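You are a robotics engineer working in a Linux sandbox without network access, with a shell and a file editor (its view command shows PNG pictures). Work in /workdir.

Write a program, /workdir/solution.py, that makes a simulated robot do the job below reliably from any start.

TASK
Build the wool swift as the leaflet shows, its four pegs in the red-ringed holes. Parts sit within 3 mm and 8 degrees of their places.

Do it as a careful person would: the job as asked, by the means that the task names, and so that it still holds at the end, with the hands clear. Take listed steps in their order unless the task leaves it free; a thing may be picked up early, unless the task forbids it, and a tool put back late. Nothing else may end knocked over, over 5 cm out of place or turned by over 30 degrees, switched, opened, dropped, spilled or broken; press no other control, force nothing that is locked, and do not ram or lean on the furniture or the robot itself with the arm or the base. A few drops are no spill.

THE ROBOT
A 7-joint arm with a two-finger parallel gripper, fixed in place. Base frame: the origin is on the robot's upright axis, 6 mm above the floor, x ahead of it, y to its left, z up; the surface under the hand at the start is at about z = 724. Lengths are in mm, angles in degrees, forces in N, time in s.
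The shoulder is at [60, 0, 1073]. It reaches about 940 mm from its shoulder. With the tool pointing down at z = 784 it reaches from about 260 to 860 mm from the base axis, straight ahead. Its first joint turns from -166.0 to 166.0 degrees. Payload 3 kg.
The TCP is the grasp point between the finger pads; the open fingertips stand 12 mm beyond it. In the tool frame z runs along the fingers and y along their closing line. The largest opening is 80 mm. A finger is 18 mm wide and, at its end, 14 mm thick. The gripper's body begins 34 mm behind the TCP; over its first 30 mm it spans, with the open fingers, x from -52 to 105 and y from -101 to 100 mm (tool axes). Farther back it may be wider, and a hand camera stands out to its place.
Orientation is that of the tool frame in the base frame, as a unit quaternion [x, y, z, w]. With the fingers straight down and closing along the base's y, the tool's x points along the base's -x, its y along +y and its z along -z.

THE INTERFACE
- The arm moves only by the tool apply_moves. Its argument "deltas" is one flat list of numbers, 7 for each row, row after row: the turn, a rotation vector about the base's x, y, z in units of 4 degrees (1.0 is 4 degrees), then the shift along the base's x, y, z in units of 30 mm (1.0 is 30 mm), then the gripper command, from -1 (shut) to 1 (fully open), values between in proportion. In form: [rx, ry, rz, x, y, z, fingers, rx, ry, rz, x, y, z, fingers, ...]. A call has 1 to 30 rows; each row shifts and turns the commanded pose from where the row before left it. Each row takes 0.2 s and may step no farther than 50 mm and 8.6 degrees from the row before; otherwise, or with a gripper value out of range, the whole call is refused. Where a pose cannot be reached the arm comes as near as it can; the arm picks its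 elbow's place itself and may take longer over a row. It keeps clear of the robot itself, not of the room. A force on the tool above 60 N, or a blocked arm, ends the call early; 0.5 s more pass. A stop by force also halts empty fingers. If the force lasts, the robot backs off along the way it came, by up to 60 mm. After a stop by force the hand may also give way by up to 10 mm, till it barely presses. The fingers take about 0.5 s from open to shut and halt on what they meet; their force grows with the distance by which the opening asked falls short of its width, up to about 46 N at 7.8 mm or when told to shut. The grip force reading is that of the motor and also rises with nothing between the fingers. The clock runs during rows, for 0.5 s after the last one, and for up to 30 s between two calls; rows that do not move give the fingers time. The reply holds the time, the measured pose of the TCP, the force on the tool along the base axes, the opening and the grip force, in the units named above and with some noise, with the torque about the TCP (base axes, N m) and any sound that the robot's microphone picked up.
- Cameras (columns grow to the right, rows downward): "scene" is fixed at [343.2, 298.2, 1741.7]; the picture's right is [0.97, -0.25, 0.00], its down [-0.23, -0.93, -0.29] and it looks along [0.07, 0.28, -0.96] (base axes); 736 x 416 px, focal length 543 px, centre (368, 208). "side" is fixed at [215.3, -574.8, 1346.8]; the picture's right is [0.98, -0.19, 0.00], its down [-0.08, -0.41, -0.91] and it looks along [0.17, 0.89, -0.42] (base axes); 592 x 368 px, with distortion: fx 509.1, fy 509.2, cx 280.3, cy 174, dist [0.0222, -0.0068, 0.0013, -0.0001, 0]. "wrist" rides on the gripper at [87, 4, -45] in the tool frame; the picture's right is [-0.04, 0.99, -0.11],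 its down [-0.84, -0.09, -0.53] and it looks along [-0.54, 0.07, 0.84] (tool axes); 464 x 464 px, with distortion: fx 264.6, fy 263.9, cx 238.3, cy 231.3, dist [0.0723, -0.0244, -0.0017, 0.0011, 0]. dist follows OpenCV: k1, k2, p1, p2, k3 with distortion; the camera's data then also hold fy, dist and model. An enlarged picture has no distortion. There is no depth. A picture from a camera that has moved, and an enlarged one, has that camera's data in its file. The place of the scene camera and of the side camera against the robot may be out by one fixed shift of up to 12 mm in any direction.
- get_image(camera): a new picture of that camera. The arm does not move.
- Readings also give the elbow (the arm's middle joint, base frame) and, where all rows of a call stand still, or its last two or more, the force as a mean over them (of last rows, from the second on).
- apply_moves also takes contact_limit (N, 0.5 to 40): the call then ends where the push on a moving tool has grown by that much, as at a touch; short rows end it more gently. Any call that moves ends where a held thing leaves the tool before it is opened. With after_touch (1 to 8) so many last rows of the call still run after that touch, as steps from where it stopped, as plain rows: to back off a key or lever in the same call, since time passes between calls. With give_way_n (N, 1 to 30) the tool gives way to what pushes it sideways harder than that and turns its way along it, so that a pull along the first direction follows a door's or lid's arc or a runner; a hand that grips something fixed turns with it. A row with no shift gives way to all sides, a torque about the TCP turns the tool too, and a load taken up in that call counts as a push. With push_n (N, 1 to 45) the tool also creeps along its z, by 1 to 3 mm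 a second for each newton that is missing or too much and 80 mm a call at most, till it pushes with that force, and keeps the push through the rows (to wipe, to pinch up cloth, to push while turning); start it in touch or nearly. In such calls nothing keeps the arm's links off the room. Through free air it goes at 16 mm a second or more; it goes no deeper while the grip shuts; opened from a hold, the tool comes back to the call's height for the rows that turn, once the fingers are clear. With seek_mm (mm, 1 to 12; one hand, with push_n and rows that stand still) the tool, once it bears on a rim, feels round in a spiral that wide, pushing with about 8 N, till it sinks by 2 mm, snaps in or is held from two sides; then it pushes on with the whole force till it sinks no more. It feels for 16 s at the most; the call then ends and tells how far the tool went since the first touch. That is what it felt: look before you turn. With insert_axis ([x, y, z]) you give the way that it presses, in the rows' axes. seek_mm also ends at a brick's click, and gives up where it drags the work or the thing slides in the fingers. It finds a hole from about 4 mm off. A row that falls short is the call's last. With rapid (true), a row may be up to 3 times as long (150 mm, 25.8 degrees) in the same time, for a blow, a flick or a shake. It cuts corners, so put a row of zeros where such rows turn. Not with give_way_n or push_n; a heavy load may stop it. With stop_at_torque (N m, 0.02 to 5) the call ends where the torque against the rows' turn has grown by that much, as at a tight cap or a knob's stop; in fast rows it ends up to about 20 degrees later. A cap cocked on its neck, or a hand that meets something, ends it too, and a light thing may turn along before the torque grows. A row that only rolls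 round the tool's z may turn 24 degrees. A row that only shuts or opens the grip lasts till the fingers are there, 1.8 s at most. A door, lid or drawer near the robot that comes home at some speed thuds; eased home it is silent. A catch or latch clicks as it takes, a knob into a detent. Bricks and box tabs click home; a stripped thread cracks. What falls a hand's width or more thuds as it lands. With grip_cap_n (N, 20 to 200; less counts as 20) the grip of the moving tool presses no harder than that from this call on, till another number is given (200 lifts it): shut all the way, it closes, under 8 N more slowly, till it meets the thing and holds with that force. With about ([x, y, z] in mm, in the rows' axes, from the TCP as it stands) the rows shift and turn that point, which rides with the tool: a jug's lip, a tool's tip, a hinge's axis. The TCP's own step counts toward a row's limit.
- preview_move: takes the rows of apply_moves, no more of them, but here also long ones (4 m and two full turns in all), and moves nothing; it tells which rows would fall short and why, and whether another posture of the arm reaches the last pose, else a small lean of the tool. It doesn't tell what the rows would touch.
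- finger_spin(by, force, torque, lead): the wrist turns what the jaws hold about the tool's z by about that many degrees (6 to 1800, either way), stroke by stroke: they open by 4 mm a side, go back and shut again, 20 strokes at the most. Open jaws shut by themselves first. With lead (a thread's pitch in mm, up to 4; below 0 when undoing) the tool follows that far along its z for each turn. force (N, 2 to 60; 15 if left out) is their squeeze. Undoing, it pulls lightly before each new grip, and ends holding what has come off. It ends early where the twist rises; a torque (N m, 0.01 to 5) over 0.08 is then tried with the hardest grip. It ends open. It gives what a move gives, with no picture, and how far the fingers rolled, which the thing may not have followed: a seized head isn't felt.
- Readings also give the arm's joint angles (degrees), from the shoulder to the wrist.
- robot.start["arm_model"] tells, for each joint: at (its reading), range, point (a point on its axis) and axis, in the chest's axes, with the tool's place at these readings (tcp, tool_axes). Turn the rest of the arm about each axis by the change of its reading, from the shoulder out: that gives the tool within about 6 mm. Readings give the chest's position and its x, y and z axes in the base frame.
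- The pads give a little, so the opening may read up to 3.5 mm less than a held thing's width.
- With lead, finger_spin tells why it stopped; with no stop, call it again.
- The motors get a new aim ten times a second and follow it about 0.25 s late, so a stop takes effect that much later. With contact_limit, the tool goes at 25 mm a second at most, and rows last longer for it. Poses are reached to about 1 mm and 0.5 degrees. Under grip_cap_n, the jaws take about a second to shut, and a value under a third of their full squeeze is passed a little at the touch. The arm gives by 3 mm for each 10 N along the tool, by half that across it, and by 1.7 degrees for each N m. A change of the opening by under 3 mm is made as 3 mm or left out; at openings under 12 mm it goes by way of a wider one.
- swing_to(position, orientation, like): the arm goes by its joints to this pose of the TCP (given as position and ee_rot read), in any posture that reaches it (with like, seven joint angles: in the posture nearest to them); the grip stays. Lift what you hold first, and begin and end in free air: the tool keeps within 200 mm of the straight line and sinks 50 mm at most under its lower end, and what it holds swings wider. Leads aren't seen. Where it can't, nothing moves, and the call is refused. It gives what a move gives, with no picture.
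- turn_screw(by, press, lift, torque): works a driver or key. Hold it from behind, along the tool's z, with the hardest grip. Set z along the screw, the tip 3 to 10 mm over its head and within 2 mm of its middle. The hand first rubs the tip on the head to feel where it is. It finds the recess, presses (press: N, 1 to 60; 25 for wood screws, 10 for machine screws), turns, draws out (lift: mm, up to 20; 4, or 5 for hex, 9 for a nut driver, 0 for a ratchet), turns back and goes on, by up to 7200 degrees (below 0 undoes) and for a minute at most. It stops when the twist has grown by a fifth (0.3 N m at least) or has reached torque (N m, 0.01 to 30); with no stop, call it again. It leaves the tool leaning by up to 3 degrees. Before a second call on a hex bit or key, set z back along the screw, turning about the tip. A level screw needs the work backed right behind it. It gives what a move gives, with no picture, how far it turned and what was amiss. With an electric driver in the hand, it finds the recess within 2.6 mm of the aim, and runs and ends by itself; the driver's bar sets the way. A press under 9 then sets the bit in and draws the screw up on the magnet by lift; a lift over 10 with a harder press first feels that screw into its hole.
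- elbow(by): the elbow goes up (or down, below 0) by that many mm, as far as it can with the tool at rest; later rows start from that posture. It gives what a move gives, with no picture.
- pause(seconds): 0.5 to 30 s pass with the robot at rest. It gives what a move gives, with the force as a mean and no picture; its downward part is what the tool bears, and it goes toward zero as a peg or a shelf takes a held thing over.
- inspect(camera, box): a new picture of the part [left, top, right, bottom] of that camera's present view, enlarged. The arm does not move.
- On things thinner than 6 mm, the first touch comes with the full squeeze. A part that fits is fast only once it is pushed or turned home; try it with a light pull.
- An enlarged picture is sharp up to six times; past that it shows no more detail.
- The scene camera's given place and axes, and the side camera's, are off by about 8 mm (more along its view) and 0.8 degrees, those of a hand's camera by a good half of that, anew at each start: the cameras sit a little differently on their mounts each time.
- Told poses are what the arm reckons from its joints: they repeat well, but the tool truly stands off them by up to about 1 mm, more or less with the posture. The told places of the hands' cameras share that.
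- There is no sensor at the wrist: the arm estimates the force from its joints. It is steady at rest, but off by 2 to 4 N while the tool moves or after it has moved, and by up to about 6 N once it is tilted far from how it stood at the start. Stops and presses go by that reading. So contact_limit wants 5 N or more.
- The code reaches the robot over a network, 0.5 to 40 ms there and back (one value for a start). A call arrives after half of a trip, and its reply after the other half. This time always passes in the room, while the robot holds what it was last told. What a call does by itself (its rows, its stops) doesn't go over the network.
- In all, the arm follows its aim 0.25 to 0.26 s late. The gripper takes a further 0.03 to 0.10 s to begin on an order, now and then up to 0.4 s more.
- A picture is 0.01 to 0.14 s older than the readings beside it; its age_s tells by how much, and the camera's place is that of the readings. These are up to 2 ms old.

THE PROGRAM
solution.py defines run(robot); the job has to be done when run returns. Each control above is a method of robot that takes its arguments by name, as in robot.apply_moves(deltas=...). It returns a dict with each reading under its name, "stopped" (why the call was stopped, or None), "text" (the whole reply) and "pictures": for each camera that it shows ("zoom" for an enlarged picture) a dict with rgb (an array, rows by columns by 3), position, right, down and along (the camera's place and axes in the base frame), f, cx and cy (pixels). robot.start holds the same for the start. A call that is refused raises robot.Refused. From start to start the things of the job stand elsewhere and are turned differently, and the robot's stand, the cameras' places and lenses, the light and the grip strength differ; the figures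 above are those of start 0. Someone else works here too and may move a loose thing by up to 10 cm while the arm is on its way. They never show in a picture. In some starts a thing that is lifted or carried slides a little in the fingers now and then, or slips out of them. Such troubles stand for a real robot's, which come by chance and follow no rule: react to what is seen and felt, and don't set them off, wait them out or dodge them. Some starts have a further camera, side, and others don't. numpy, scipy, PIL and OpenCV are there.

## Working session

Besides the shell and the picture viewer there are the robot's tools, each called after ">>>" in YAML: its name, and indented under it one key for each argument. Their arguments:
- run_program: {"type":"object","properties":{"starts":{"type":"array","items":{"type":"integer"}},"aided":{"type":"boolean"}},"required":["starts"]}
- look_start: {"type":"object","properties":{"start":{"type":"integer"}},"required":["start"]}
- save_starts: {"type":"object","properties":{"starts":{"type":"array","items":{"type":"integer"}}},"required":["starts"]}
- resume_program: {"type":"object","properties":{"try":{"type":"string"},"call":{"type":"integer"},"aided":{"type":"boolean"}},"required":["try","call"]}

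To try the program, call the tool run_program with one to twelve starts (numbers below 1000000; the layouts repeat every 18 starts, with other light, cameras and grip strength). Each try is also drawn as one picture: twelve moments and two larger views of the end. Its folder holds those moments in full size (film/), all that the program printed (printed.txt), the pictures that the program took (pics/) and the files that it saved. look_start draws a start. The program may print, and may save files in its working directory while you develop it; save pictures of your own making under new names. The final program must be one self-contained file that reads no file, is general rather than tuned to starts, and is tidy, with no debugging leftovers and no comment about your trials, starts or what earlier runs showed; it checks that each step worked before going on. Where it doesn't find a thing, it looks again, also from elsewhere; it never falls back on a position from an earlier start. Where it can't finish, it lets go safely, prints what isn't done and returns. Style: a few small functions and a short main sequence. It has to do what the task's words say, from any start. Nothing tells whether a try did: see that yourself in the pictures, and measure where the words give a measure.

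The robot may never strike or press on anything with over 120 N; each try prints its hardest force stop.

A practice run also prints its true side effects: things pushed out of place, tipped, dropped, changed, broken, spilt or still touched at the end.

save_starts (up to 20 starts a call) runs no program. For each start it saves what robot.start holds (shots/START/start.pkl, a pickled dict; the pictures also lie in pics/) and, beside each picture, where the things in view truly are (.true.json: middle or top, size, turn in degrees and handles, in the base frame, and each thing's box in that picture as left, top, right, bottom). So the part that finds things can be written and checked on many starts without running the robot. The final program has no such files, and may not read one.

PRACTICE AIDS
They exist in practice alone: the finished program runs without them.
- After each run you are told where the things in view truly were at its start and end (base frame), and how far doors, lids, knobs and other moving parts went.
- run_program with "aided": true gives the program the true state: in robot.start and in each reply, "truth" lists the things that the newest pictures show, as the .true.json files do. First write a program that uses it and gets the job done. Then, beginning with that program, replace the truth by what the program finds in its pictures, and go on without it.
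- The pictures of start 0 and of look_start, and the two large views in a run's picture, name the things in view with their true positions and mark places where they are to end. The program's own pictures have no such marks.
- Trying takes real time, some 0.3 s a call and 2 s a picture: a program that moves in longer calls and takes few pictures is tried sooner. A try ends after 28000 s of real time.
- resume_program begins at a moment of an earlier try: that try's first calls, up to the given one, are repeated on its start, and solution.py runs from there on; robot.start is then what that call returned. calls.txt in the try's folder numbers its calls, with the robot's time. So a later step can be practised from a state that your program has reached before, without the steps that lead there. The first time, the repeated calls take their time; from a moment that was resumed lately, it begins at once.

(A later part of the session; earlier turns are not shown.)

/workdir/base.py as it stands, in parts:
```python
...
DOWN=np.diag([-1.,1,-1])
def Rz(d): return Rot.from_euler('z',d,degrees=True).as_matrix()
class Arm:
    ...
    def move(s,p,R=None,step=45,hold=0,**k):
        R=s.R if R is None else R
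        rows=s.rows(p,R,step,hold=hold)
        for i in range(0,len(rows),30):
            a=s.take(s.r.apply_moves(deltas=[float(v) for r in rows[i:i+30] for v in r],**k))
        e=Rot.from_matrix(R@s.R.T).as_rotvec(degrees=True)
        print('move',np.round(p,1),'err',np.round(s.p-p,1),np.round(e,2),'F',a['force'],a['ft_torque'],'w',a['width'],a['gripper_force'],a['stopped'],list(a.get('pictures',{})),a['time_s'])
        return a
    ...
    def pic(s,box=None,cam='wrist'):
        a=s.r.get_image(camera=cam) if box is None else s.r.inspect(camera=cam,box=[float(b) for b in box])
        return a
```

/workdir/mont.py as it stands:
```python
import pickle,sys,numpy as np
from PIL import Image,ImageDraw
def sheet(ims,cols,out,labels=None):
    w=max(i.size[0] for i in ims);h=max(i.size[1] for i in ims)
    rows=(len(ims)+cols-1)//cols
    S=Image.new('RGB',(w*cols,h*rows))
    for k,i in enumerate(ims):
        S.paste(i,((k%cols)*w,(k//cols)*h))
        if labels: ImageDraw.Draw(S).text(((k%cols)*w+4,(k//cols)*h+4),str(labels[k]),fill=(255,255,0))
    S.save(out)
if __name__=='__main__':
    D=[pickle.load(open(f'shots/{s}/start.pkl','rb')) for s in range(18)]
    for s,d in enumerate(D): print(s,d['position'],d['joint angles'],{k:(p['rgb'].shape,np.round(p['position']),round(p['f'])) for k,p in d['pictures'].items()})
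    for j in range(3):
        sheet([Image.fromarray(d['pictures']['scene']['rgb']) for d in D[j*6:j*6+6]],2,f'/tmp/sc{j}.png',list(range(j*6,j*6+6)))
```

```bash
cd /workdir; ls runs/004_start4/pics | tr '\n' ' '; cat > sh.py <<'E'
import sys,glob
from mont import sheet
from PIL import Image
# usage: sh.py run cols n1 n2 ...
d=sys.argv[1]; cols=int(sys.argv[2]); ims=[];lab=[]
for n in sys.argv[3:]:
    for f in sorted(glob.glob(f'runs/{d}*/pics/{int(n):03d}_*.png')):
        ims.append(Image.open(f)); lab.append(f.split('/')[-1])
sheet(ims,cols,'/tmp/s.png',lab)
E
python3 sh.py 004 4 $(seq 1 18); head -12 runs/004_start4/calls.txt
```

```text
000_scene.json 000_scene.png 000_side.json 000_side.png 000_wrist.json 000_wrist.png 002_wrist.json 002_wrist.png 003_zoom.json 003_zoom.png 005_wrist.json 005_wrist.png 006_zoom.json 006_zoom.png 009_wrist.json 009_wrist.png 010_zoom.json 010_zoom.png 012_wrist.json 012_wrist.png 013_zoom.json 013_zoom.png 015_wrist.json 015_wrist.png 016_zoom.json 016_zoom.png 019_wrist.json 019_wrist.png 020_zoom.json 020_zoom.png 022_wrist.json 022_wrist.png 023_zoom.json 023_zoom.png 025_wrist.json 025_wrist.png 026_zoom.json 026_zoom.png 029_wrist.json 029_wrist.png 030_zoom.json 030_zoom.png 032_wrist.json 032_wrist.png 033_zoom.json 033_zoom.png 035_wrist.json 035_wrist.png 036_zoom.json 036_zoom.png 1 2.1 s apply_moves
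2 2.1 s get_image
3 2.1 s inspect
4 4.8 s apply_moves
5 4.8 s get_image
6 4.8 s inspect
7 9.3 s apply_moves
8 9.3 s get_image
9 9.3 s inspect
10 12.1 s apply_moves
11 12.1 s get_image
12 12.1 s inspect
```

View /tmp/s.png

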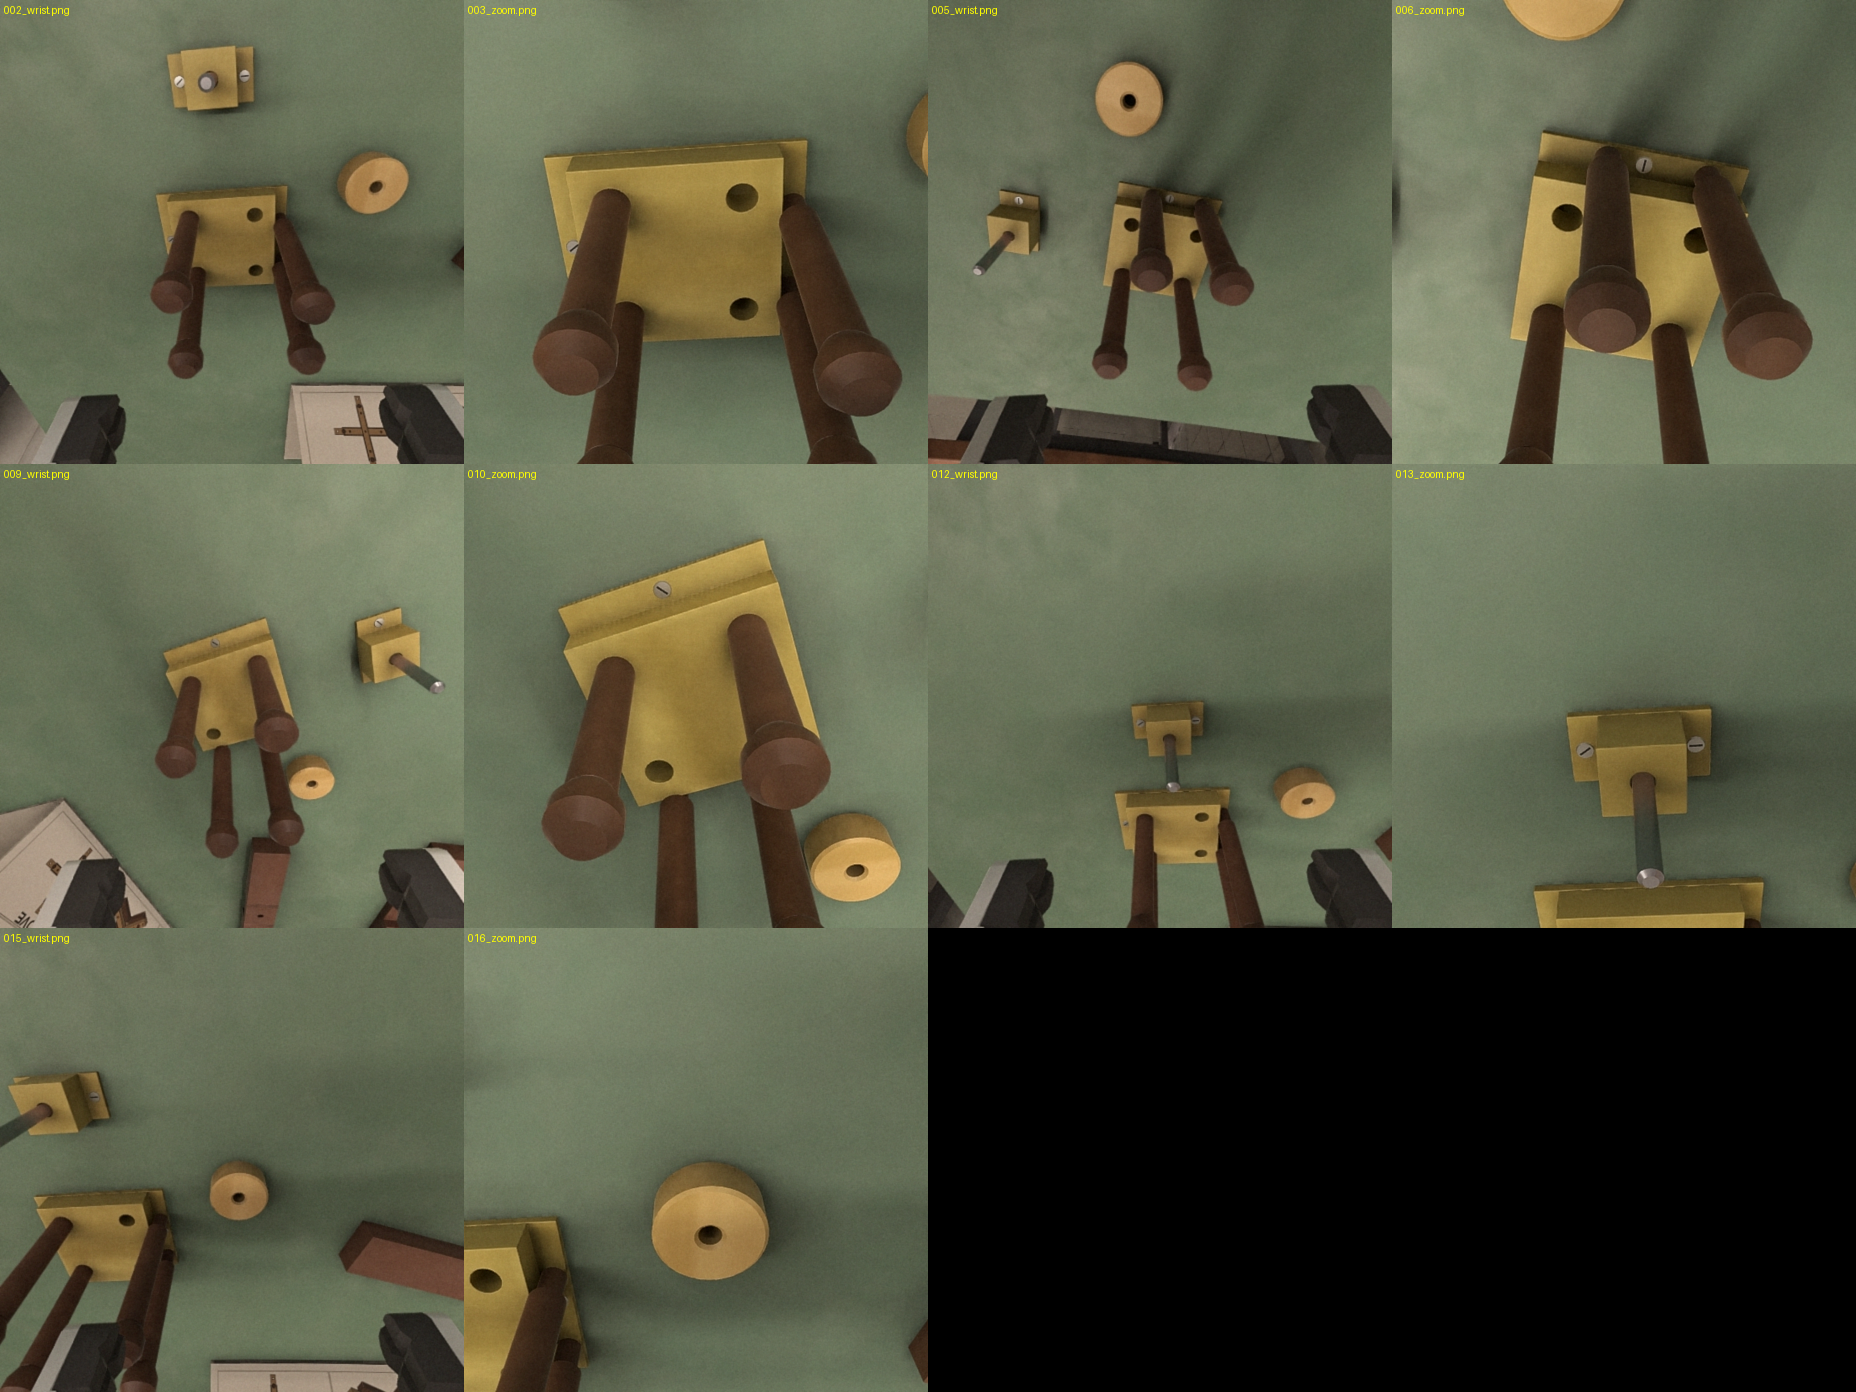

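```bash
cd /workdir; python3 sh.py 004 4 19 20 22 23 25 26 29 30 32 33 35 36
```

```text
(no output)
```

View /tmp/s.png

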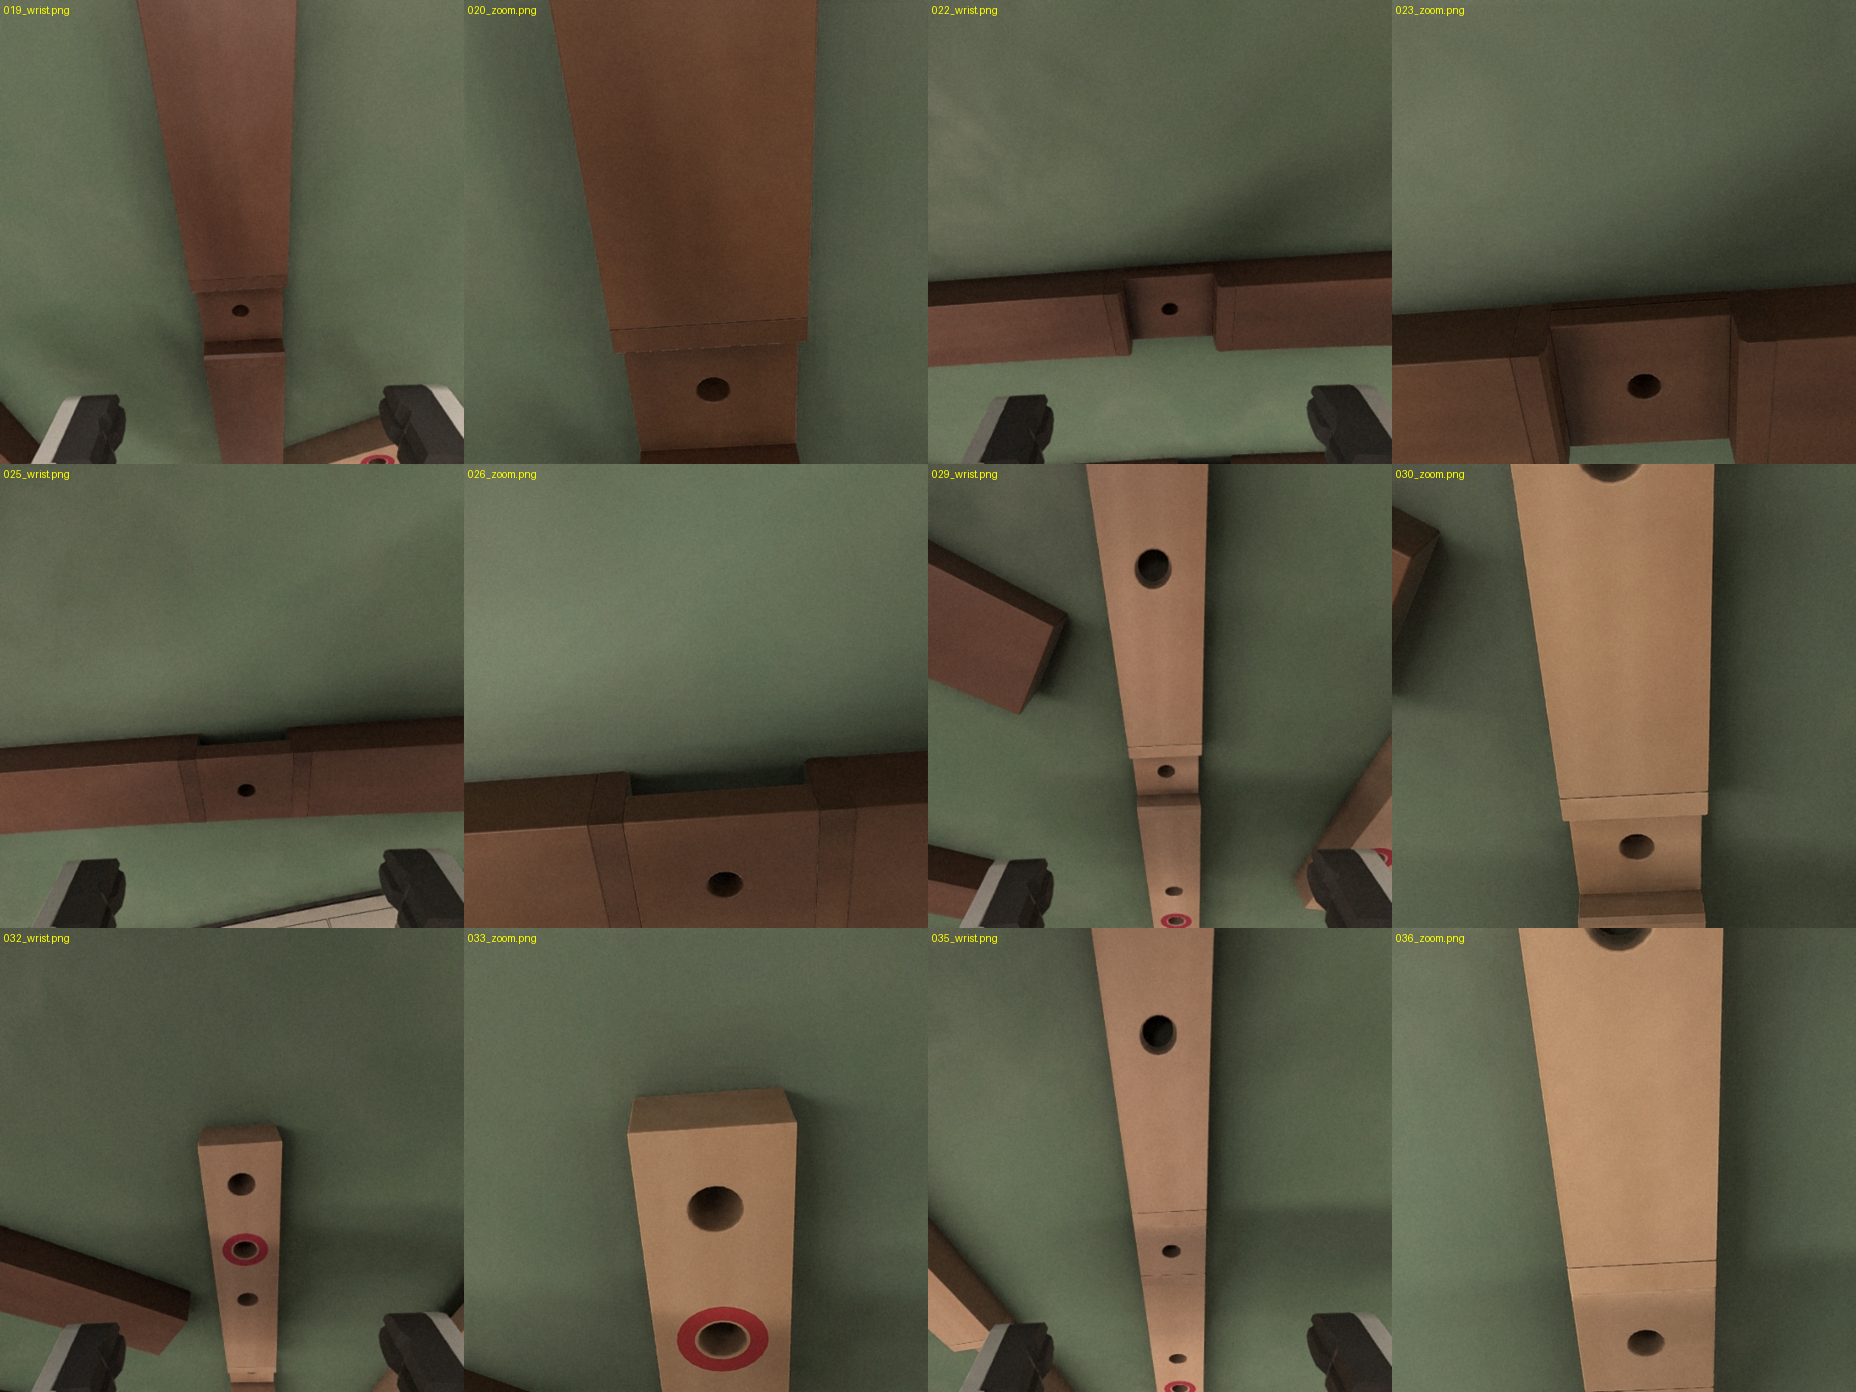

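```bash
cd /workdir; cat > solution.py <<'E'
import sys; sys.path.insert(0,'/workdir')
from base import *
def run(robot):
    A=Arm(robot)
    T={}
    for t in robot.start['truth']: T.setdefault(t['name'],[]).append(t)
    data=[]
    def shot(tag,box=None):
        r=A.pic(box); p=list(r['pictures'].values())[0]; data.append((tag,A.last['position'],A.last['ee_rot'],A.last['joint angles'],p))
    z0=T['swift arm'][0]['foot_top_z'][0]
    az=[np.degrees(np.arctan2(t['centre'][1],t['centre'][0]-60)) for t in robot.start['truth']]
    for a in np.linspace(min(az)-5,max(az)+5,4):
        A.move(np.array([60,0,z0+370])+Rz(a)[:,0]*500,Rz(a)@DOWN,hold=1); shot('survey')
    b=min(T['swift arm'],key=lambda t:np.hypot(t['centre'][0]-60,t['centre'][1]))
    u=Rz(b['yaw'])[:,0]; c=np.array(b['centre']); 
    c=min([c+u*140,c-u*140],key=lambda c:np.hypot(c[0]-60,c[1])); c[2]=z0+18
    a=np.degrees(np.arctan2(c[1],c[0]-60))
    A.move(c+[0,0,200],Rz(a)@DOWN)
    for yaw,h,tilt in [(0,200,0),(-90,120,0),(0,120,0),(90,120,0),(180,120,0),(90,70,0),(0,70,0),(0,120,20),(0,120,-15),(90,120,20),(90,120,-15)]:
        R=Rz(a+yaw)@DOWN@Rot.from_euler('y',tilt,degrees=True).as_matrix()
        A.move(c-R[:,2]*h,R,hold=1); shot('cal'); shot('calz',[116,116,348,348])
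    print('fine')
    R=Rz(a)@DOWN; p=c+[0,0,100]
    A.move(p,R)
    for k in range(4): A.move(p,R)
    for k in range(3): print(robot.pause(seconds=0.5)['position'])
    for d in ([.3,0,0],[.3,0,0],[.3,0,0],[0,.3,0],[0,.3,0],[0,.3,0],[0,0,-.3],[0,0,-.3],[0,0,-.3],[0,0,-10],[0,0,-10],[0,0,-10],[0,0,10],[0,0,0],[0,0,0]):
        A.move(A.p+d,A.R)
    pickle.dump((robot.start,data),open('data.pkl','wb'))
E
```

```text
(no output)
```

>>> run_program:
  starts: [4,5,14]
  aided: true

```text
start 4: the program ran to its end; ended at 56 s after 65 calls; force stops 0; side effects: none; picture: runs/005_start4/film.png
truly, at the start (base frame, mm): swift base bar middle [306.0, 540.0, 733.0], turned 109.0 degrees; swift cross bar middle [491.0, 625.0, 733.0], turned -67.0 degrees; steel spindle middle [592.0, 242.0, 760.0], turned -46.0 degrees; swift spacer disc middle [569.0, 380.0, 733.0], turned -140.0 degrees; swift arm middle [260.0, 757.0, 732.0], turned 53.0 degrees; swift arm middle [105.0, 786.0, 732.0], turned 42.0 degrees; swift peg middle [635.0, 352.0, 781.0], turned -27.0 degrees; swift peg middle [678.0, 290.0, 781.0], turned -46.0 degrees; swift peg middle [665.0, 380.0, 781.0], turned -54.0 degrees; swift peg middle [717.0, 328.0, 781.0], turned -46.0 degrees
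truly, at the end (base frame, mm): swift base bar middle [306.0, 540.0, 733.0], turned 109.0 degrees; swift cross bar middle [491.0, 625.0, 733.0], turned -67.0 degrees; steel spindle middle [592.0, 242.0, 760.0], turned -46.0 degrees; swift spacer disc middle [569.0, 380.0, 733.0], turned -140.0 degrees; swift arm middle [260.0, 757.0, 732.0], turned 53.0 degrees; swift arm middle [105.0, 786.0, 732.0], turned 42.0 degrees; swift peg middle [635.0, 352.0, 781.0], turned -27.0 degrees; swift peg middle [678.0, 290.0, 781.0], turned -46.0 degrees; swift peg middle [665.0, 380.0, 781.0], turned -54.0 degrees; swift peg middle [717.0, 328.0, 781.0], turned -46.0 degrees
-0.16  0.01  0.22] F [-0.2, -2.0, -1.7] [0.17, 0.01, -0.14] w 80.0 0.1 None [] 39.5
move [175.7 645.2 841. ] err [-0.  -0.5 -0.5] [ 0.4  -0.12 -0.52] F [-0.1, -1.4, -0.9] [0.19, 0.02, -0.25] w 80.0 0.1 None [] 40.3
move [175.7 645.2 841. ] err [-0.  -0.5 -0.4] [-0.16  0.01  0.06] F [-0.6, -0.4, -1.2] [0.17, 0.01, -0.18] w 80.0 0.0 None [] 41.0
move [175.7 645.2 841. ] err [0.5 0.5 0.5] [-0.07  0.09  0.06] F [-0.6, -0.9, -1.4] [0.12, -0.05, -0.26] w 80.0 0.0 None [] 41.7
move [175.7 645.2 841. ] err [-0.9 -0.2 -0.5] [-0.16  0.01  0.06] F [-0.3, -1.6, -0.3] [0.18, 0.16, -0.17] w 80.0 0.1 None [] 42.4
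[174.9, 645.0, 840.6]
[174.9, 645.0, 840.6]
[174.9, 645.0, 840.6]
move [175.1 645.  840.5] err [-0.2  0.   0.1] [0.09 0.07 0.  ] F [-0.5, -1.6, -0.4] [0.19, 0.14, -0.18] w 80.0 0.0 None [] 46.1
move [175.2 645.  840.6] err [ 0.6 -0.2 -0.2] [0. 0. 0.] F [-0.5, -0.7, -0.5] [0.12, 0.19, -0.16] w 80.0 0.1 None [] 46.8
move [176.1 644.8 840.4] err [-0.4  0.   0. ] [0. 0. 0.] F [-0.4, -0.7, -0.6] [0.12, 0.18, -0.17] w 80.0 0.0 None [] 47.5
move [175.7 645.1 840.4] err [0.  0.4 0. ] [0. 0. 0.] F [-1.5, -0.8, 0.4] [0.03, -0.01, -0.27] w 80.0 0.0 None [] 48.2
move [175.7 645.8 840.4] err [ 0.1 -0.3  0.2] [0. 0. 0.] F [-1.3, -0.7, 0.2] [0.02, -0.01, -0.24] w 80.0 0.2 None [] 48.9
move [175.8 645.8 840.6] err [0.3 0.4 0. ] [0. 0. 0.] F [-0.6, -1.5, -1.2] [0.13, 0.03, -0.16] w 80.0 0.0 None [] 49.6
move [176.1 646.2 840.3] err [0.  0.1 0.4] [0. 0. 0.] F [-0.3, -1.4, -1.4] [0.13, 0.04, -0.16] w 80.0 0.0 None [] 50.3
move [176.1 646.3 840.4] err [0.  0.  0.3] [0. 0. 0.] F [-0.7, -1.6, -1.3] [0.15, 0.02, -0.16] w 80.0 0.1 None [] 51.0
move [176.1 646.3 840.4] err [ 0.1  0.1 -0.7] [0. 0. 0.] F [-0.9, -1.5, -0.3] [0.1, -0.05, -0.06] w 80.0 0.0 None [] 51.7
move [176.2 646.4 829.7] err [-0.3 -0.4  0.8] [-0.09 -0.07 -0.  ] F [-1.7, -1.8, -0.3] [0.19, -0.05, -0.05] w 80.0 0.0 None [] 52.4
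move [175.9 646.  820.5] err [0.1 0.  0. ] [0. 0. 0.] F [-1.6, -0.3, -0.6] [0.04, 0.02, -0.05] w 80.0 0.2 None [] 53.1
move [176.  646.  810.5] err [ 0.   0.  -0.6] [0.09 0.07 0.  ] F [-0.2, -0.6, 0.3] [0.09, -0.02, 0.0] w 80.0 0.1 None [] 53.9
move [176.  646.  819.9] err [ 0.1  0.5 -0.2] [0. 0. 0.] F [-1.1, -2.4, 0.1] [0.22, 0.02, -0.09] w 80.0 0.0 None [] 54.7
move [176.1 646.5 819.7] err [0.  0.1 0. ] [0. 0. 0.] F [-1.0, -2.3, 0.4] [0.21, 0.0, -0.09] w 80.0 0.0 None [] 55.4
move [176.1 646.6 819.7] err [-0.1  0.  -0.1] [0. 0. 0.] F [-1.0, -2.4, 0.1] [0.22, 0.03, -0.09] w 80.0 0.1 None [] 56.1

start 5: the program ran to its end; ended at 59 s after 65 calls; force stops 0; side effects: none; picture: runs/005_start5/film.png
truly, at the start (base frame, mm): swift base bar middle [799.0, -63.0, 746.0], turned 46.0 degrees; swift cross bar middle [717.0, 365.0, 746.0], turned 171.0 degrees; steel spindle middle [568.0, -340.0, 773.0], turned -95.0 degrees; swift spacer disc middle [729.0, -471.0, 746.0], turned -41.0 degrees; swift arm middle [708.0, 264.0, 745.0], turned 7.0 degrees; swift arm middle [481.0, -272.0, 745.0], turned 82.0 degrees; swift peg middle [666.0, -323.0, 793.0], turned -95.0 degrees; swift peg middle [662.0, -373.0, 793.0], turned -95.0 degrees; swift peg middle [719.0, -327.0, 793.0], turned -95.0 degrees; swift peg middle [715.0, -377.0, 793.0], turned -95.0 degrees
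truly, at the end (base frame, mm): swift base bar middle [799.0, -63.0, 746.0], turned 46.0 degrees; swift cross bar middle [717.0, 365.0, 746.0], turned 171.0 degrees; steel spindle middle [568.0, -340.0, 773.0], turned -95.0 degrees; swift spacer disc middle [729.0, -471.0, 746.0], turned -41.0 degrees; swift arm middle [708.0, 264.0, 745.0], turned 7.0 degrees; swift arm middle [481.0, -272.0, 745.0], turned 82.0 degrees; swift peg middle [666.0, -323.0, 793.0], turned -95.0 degrees; swift peg middle [662.0, -373.0, 793.0], turned -95.0 degrees; swift peg middle [719.0, -327.0, 793.0], turned -95.0 degrees; swift peg middle [715.0, -377.0, 793.0], turned -95.0 degrees
, -0.19, -0.15] w 80.0 0.1 None [] 41.9
move [ 500.5 -133.4  854. ] err [ 0.8 -0.  -0.4] [-0.39 -0.29 -0.29] F [1.2, -0.3, 1.6] [-0.18, -0.07, -0.11] w 80.0 0.1 None [] 42.6
move [ 500.5 -133.4  854. ] err [-0.3  0.6 -0.2] [0.26 0.19 0.29] F [0.3, -0.4, 0.6] [-0.13, -0.13, -0.13] w 80.0 0.0 None [] 43.4
move [ 500.5 -133.4  854. ] err [-0.5  0.2  0.2] [-0.15 -0.21 -0.16] F [0.0, -0.3, 0.9] [-0.13, -0.15, -0.11] w 80.0 0.1 None [] 44.1
move [ 500.5 -133.4  854. ] err [ 0.4 -0.4  0.5] [-0.15 -0.21 -0.16] F [0.6, 0.0, 0.2] [-0.21, -0.09, -0.11] w 80.0 0.1 None [] 44.8
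[500.8, -133.8, 854.5]
[500.8, -133.8, 854.5]
[500.8, -133.8, 854.5]
move [ 501.2 -133.8  854.5] err [-0.4  0.   0. ] [0. 0. 0.] F [0.6, 0.0, 0.2] [-0.2, -0.08, -0.11] w 80.0 0.1 None [] 48.7
move [ 501.1 -133.8  854.5] err [-0.3  0.   0. ] [0. 0. 0.] F [0.6, 0.0, 0.1] [-0.21, -0.08, -0.11] w 80.0 0.0 None [] 49.4
move [ 501.1 -133.8  854.5] err [ 0.8 -0.2  0. ] [0. 0. 0.] F [0.0, 0.0, 0.5] [-0.19, -0.14, -0.13] w 80.0 0.1 None [] 50.1
move [ 501.9 -133.7  854.5] err [-0.2 -0.3  0. ] [0. 0. 0.] F [0.0, 0.1, 0.6] [-0.19, -0.16, -0.13] w 80.0 0.1 None [] 50.9
move [ 501.7 -133.7  854.5] err [ 0.1 -0.2  0. ] [0. 0. 0.] F [0.0, 0.1, 0.6] [-0.19, -0.15, -0.13] w 80.0 0.2 None [] 51.6
move [ 501.8 -133.6  854.5] err [ 0.2  0.6 -0.2] [0. 0. 0.] F [0.7, 0.2, 1.0] [-0.23, -0.09, -0.11] w 80.0 0.0 None [] 52.4
move [ 502. -133.  854.] err [ 0.1 -0.1  0.3] [0. 0. 0.] F [0.6, 0.3, 1.0] [-0.24, -0.09, -0.11] w 80.0 0.1 None [] 53.1
move [ 502.1 -133.1  854. ] err [-0.2  0.2 -0.7] [0. 0. 0.] F [-0.2, 1.1, 1.7] [-0.33, -0.17, -0.1] w 80.0 0.2 None [] 53.8
move [ 501.9 -132.9  853. ] err [0.1 0.  0.4] [0. 0. 0.] F [-0.2, 1.1, 1.6] [-0.34, -0.17, -0.09] w 80.0 0.0 None [] 54.6
move [ 502.  -132.9  843.4] err [-0.2  0.  -0.7] [0. 0. 0.] F [1.3, 0.3, -0.2] [-0.37, 0.03, 0.06] w 80.0 0.2 None [] 55.3
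move [ 501.8 -132.9  832.7] err [-0.1  0.   0.9] [0. 0. 0.] F [-0.5, 0.5, -0.4] [-0.32, -0.13, 0.02] w 80.0 0.0 None [] 56.0
move [ 501.7 -132.9  823.6] err [ 0.1  0.3 -0.8] [0. 0. 0.] F [-0.7, -0.1, -0.7] [-0.11, -0.1, -0.09] w 80.0 0.0 None [] 56.8
move [ 501.8 -132.6  832.8] err [-0.1 -0.4  0. ] [0. 0. 0.] F [0.1, -0.1, 0.8] [-0.11, 0.0, -0.03] w 80.0 0.1 None [] 57.5
move [ 501.7 -133.   832.8] err [ 0.1 -0.2  0.6] [0. 0. 0.] F [-0.4, -0.7, 0.8] [-0.08, -0.05, -0.03] w 80.0 0.0 None [] 58.2
move [ 501.8 -133.2  833.4] err [-0.1  0.  -0.1] [0. 0. 0.] F [-0.5, -0.6, 0.7] [-0.08, -0.05, -0.03] w 80.0 0.1 None [] 59.0

start 14: the program crashed; ended at 0 s after 0 calls; force stops 0; side effects: none; picture: runs/005_start14/film.png
truly, at the start (base frame, mm): 
truly, at the end (base frame, mm): 
Traceback (most recent call last):
  File "solution.py", line 10, in run
    z0=T['swift arm'][0]['foot_top_z'][0]
       ~^^^^^^^^^^^^^
KeyError: 'swift arm'
```

```bash
cd /workdir; cat > t1.py <<'E'
import pickle,glob,numpy as np,cv2
from mont import sheet
from PIL import Image
import matplotlib; matplotlib.use('Agg')
E
python3 t1.py; cat > t1.py <<'E'
import pickle,glob,numpy as np,cv2
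from mont import sheet
from PIL import Image
ims=[];lab=[]
for s in [0,1,2,3,6,7,8,10,12,13,14,15,16,17,18,19,20,21,22,23,26,30,36,1016]:
    d=pickle.load(open(f'shots/{s}/start.pkl','rb'))
    rgb=cv2.GaussianBlur(d['pictures']['wrist']['rgb'].astype(np.float32),(0,0),1)+6
    g=np.log(rgb[...,1]/rgb[...,0])
    h,e=np.histogram(g,np.arange(-.8,.8,.02))
    t=np.percentile(g,88)
    ims.append(Image.fromarray(cv2.applyColorMap(np.clip((g-t+.6)/.7*255,0,255).astype(np.uint8),cv2.COLORMAP_TURBO)[...,::-1]).resize((300,300))); lab.append(f'{s} {t:.2f}')
sheet(ims,6,'/tmp/s.png',lab)
E
python3 t1.py
```

```text
Traceback (most recent call last):
  File "/workdir/t1.py", line 4, in <module>
    import matplotlib; matplotlib.use('Agg')
    ^^^^^^^^^^^^^^^^^
ModuleNotFoundError: No module named 'matplotlib'
```

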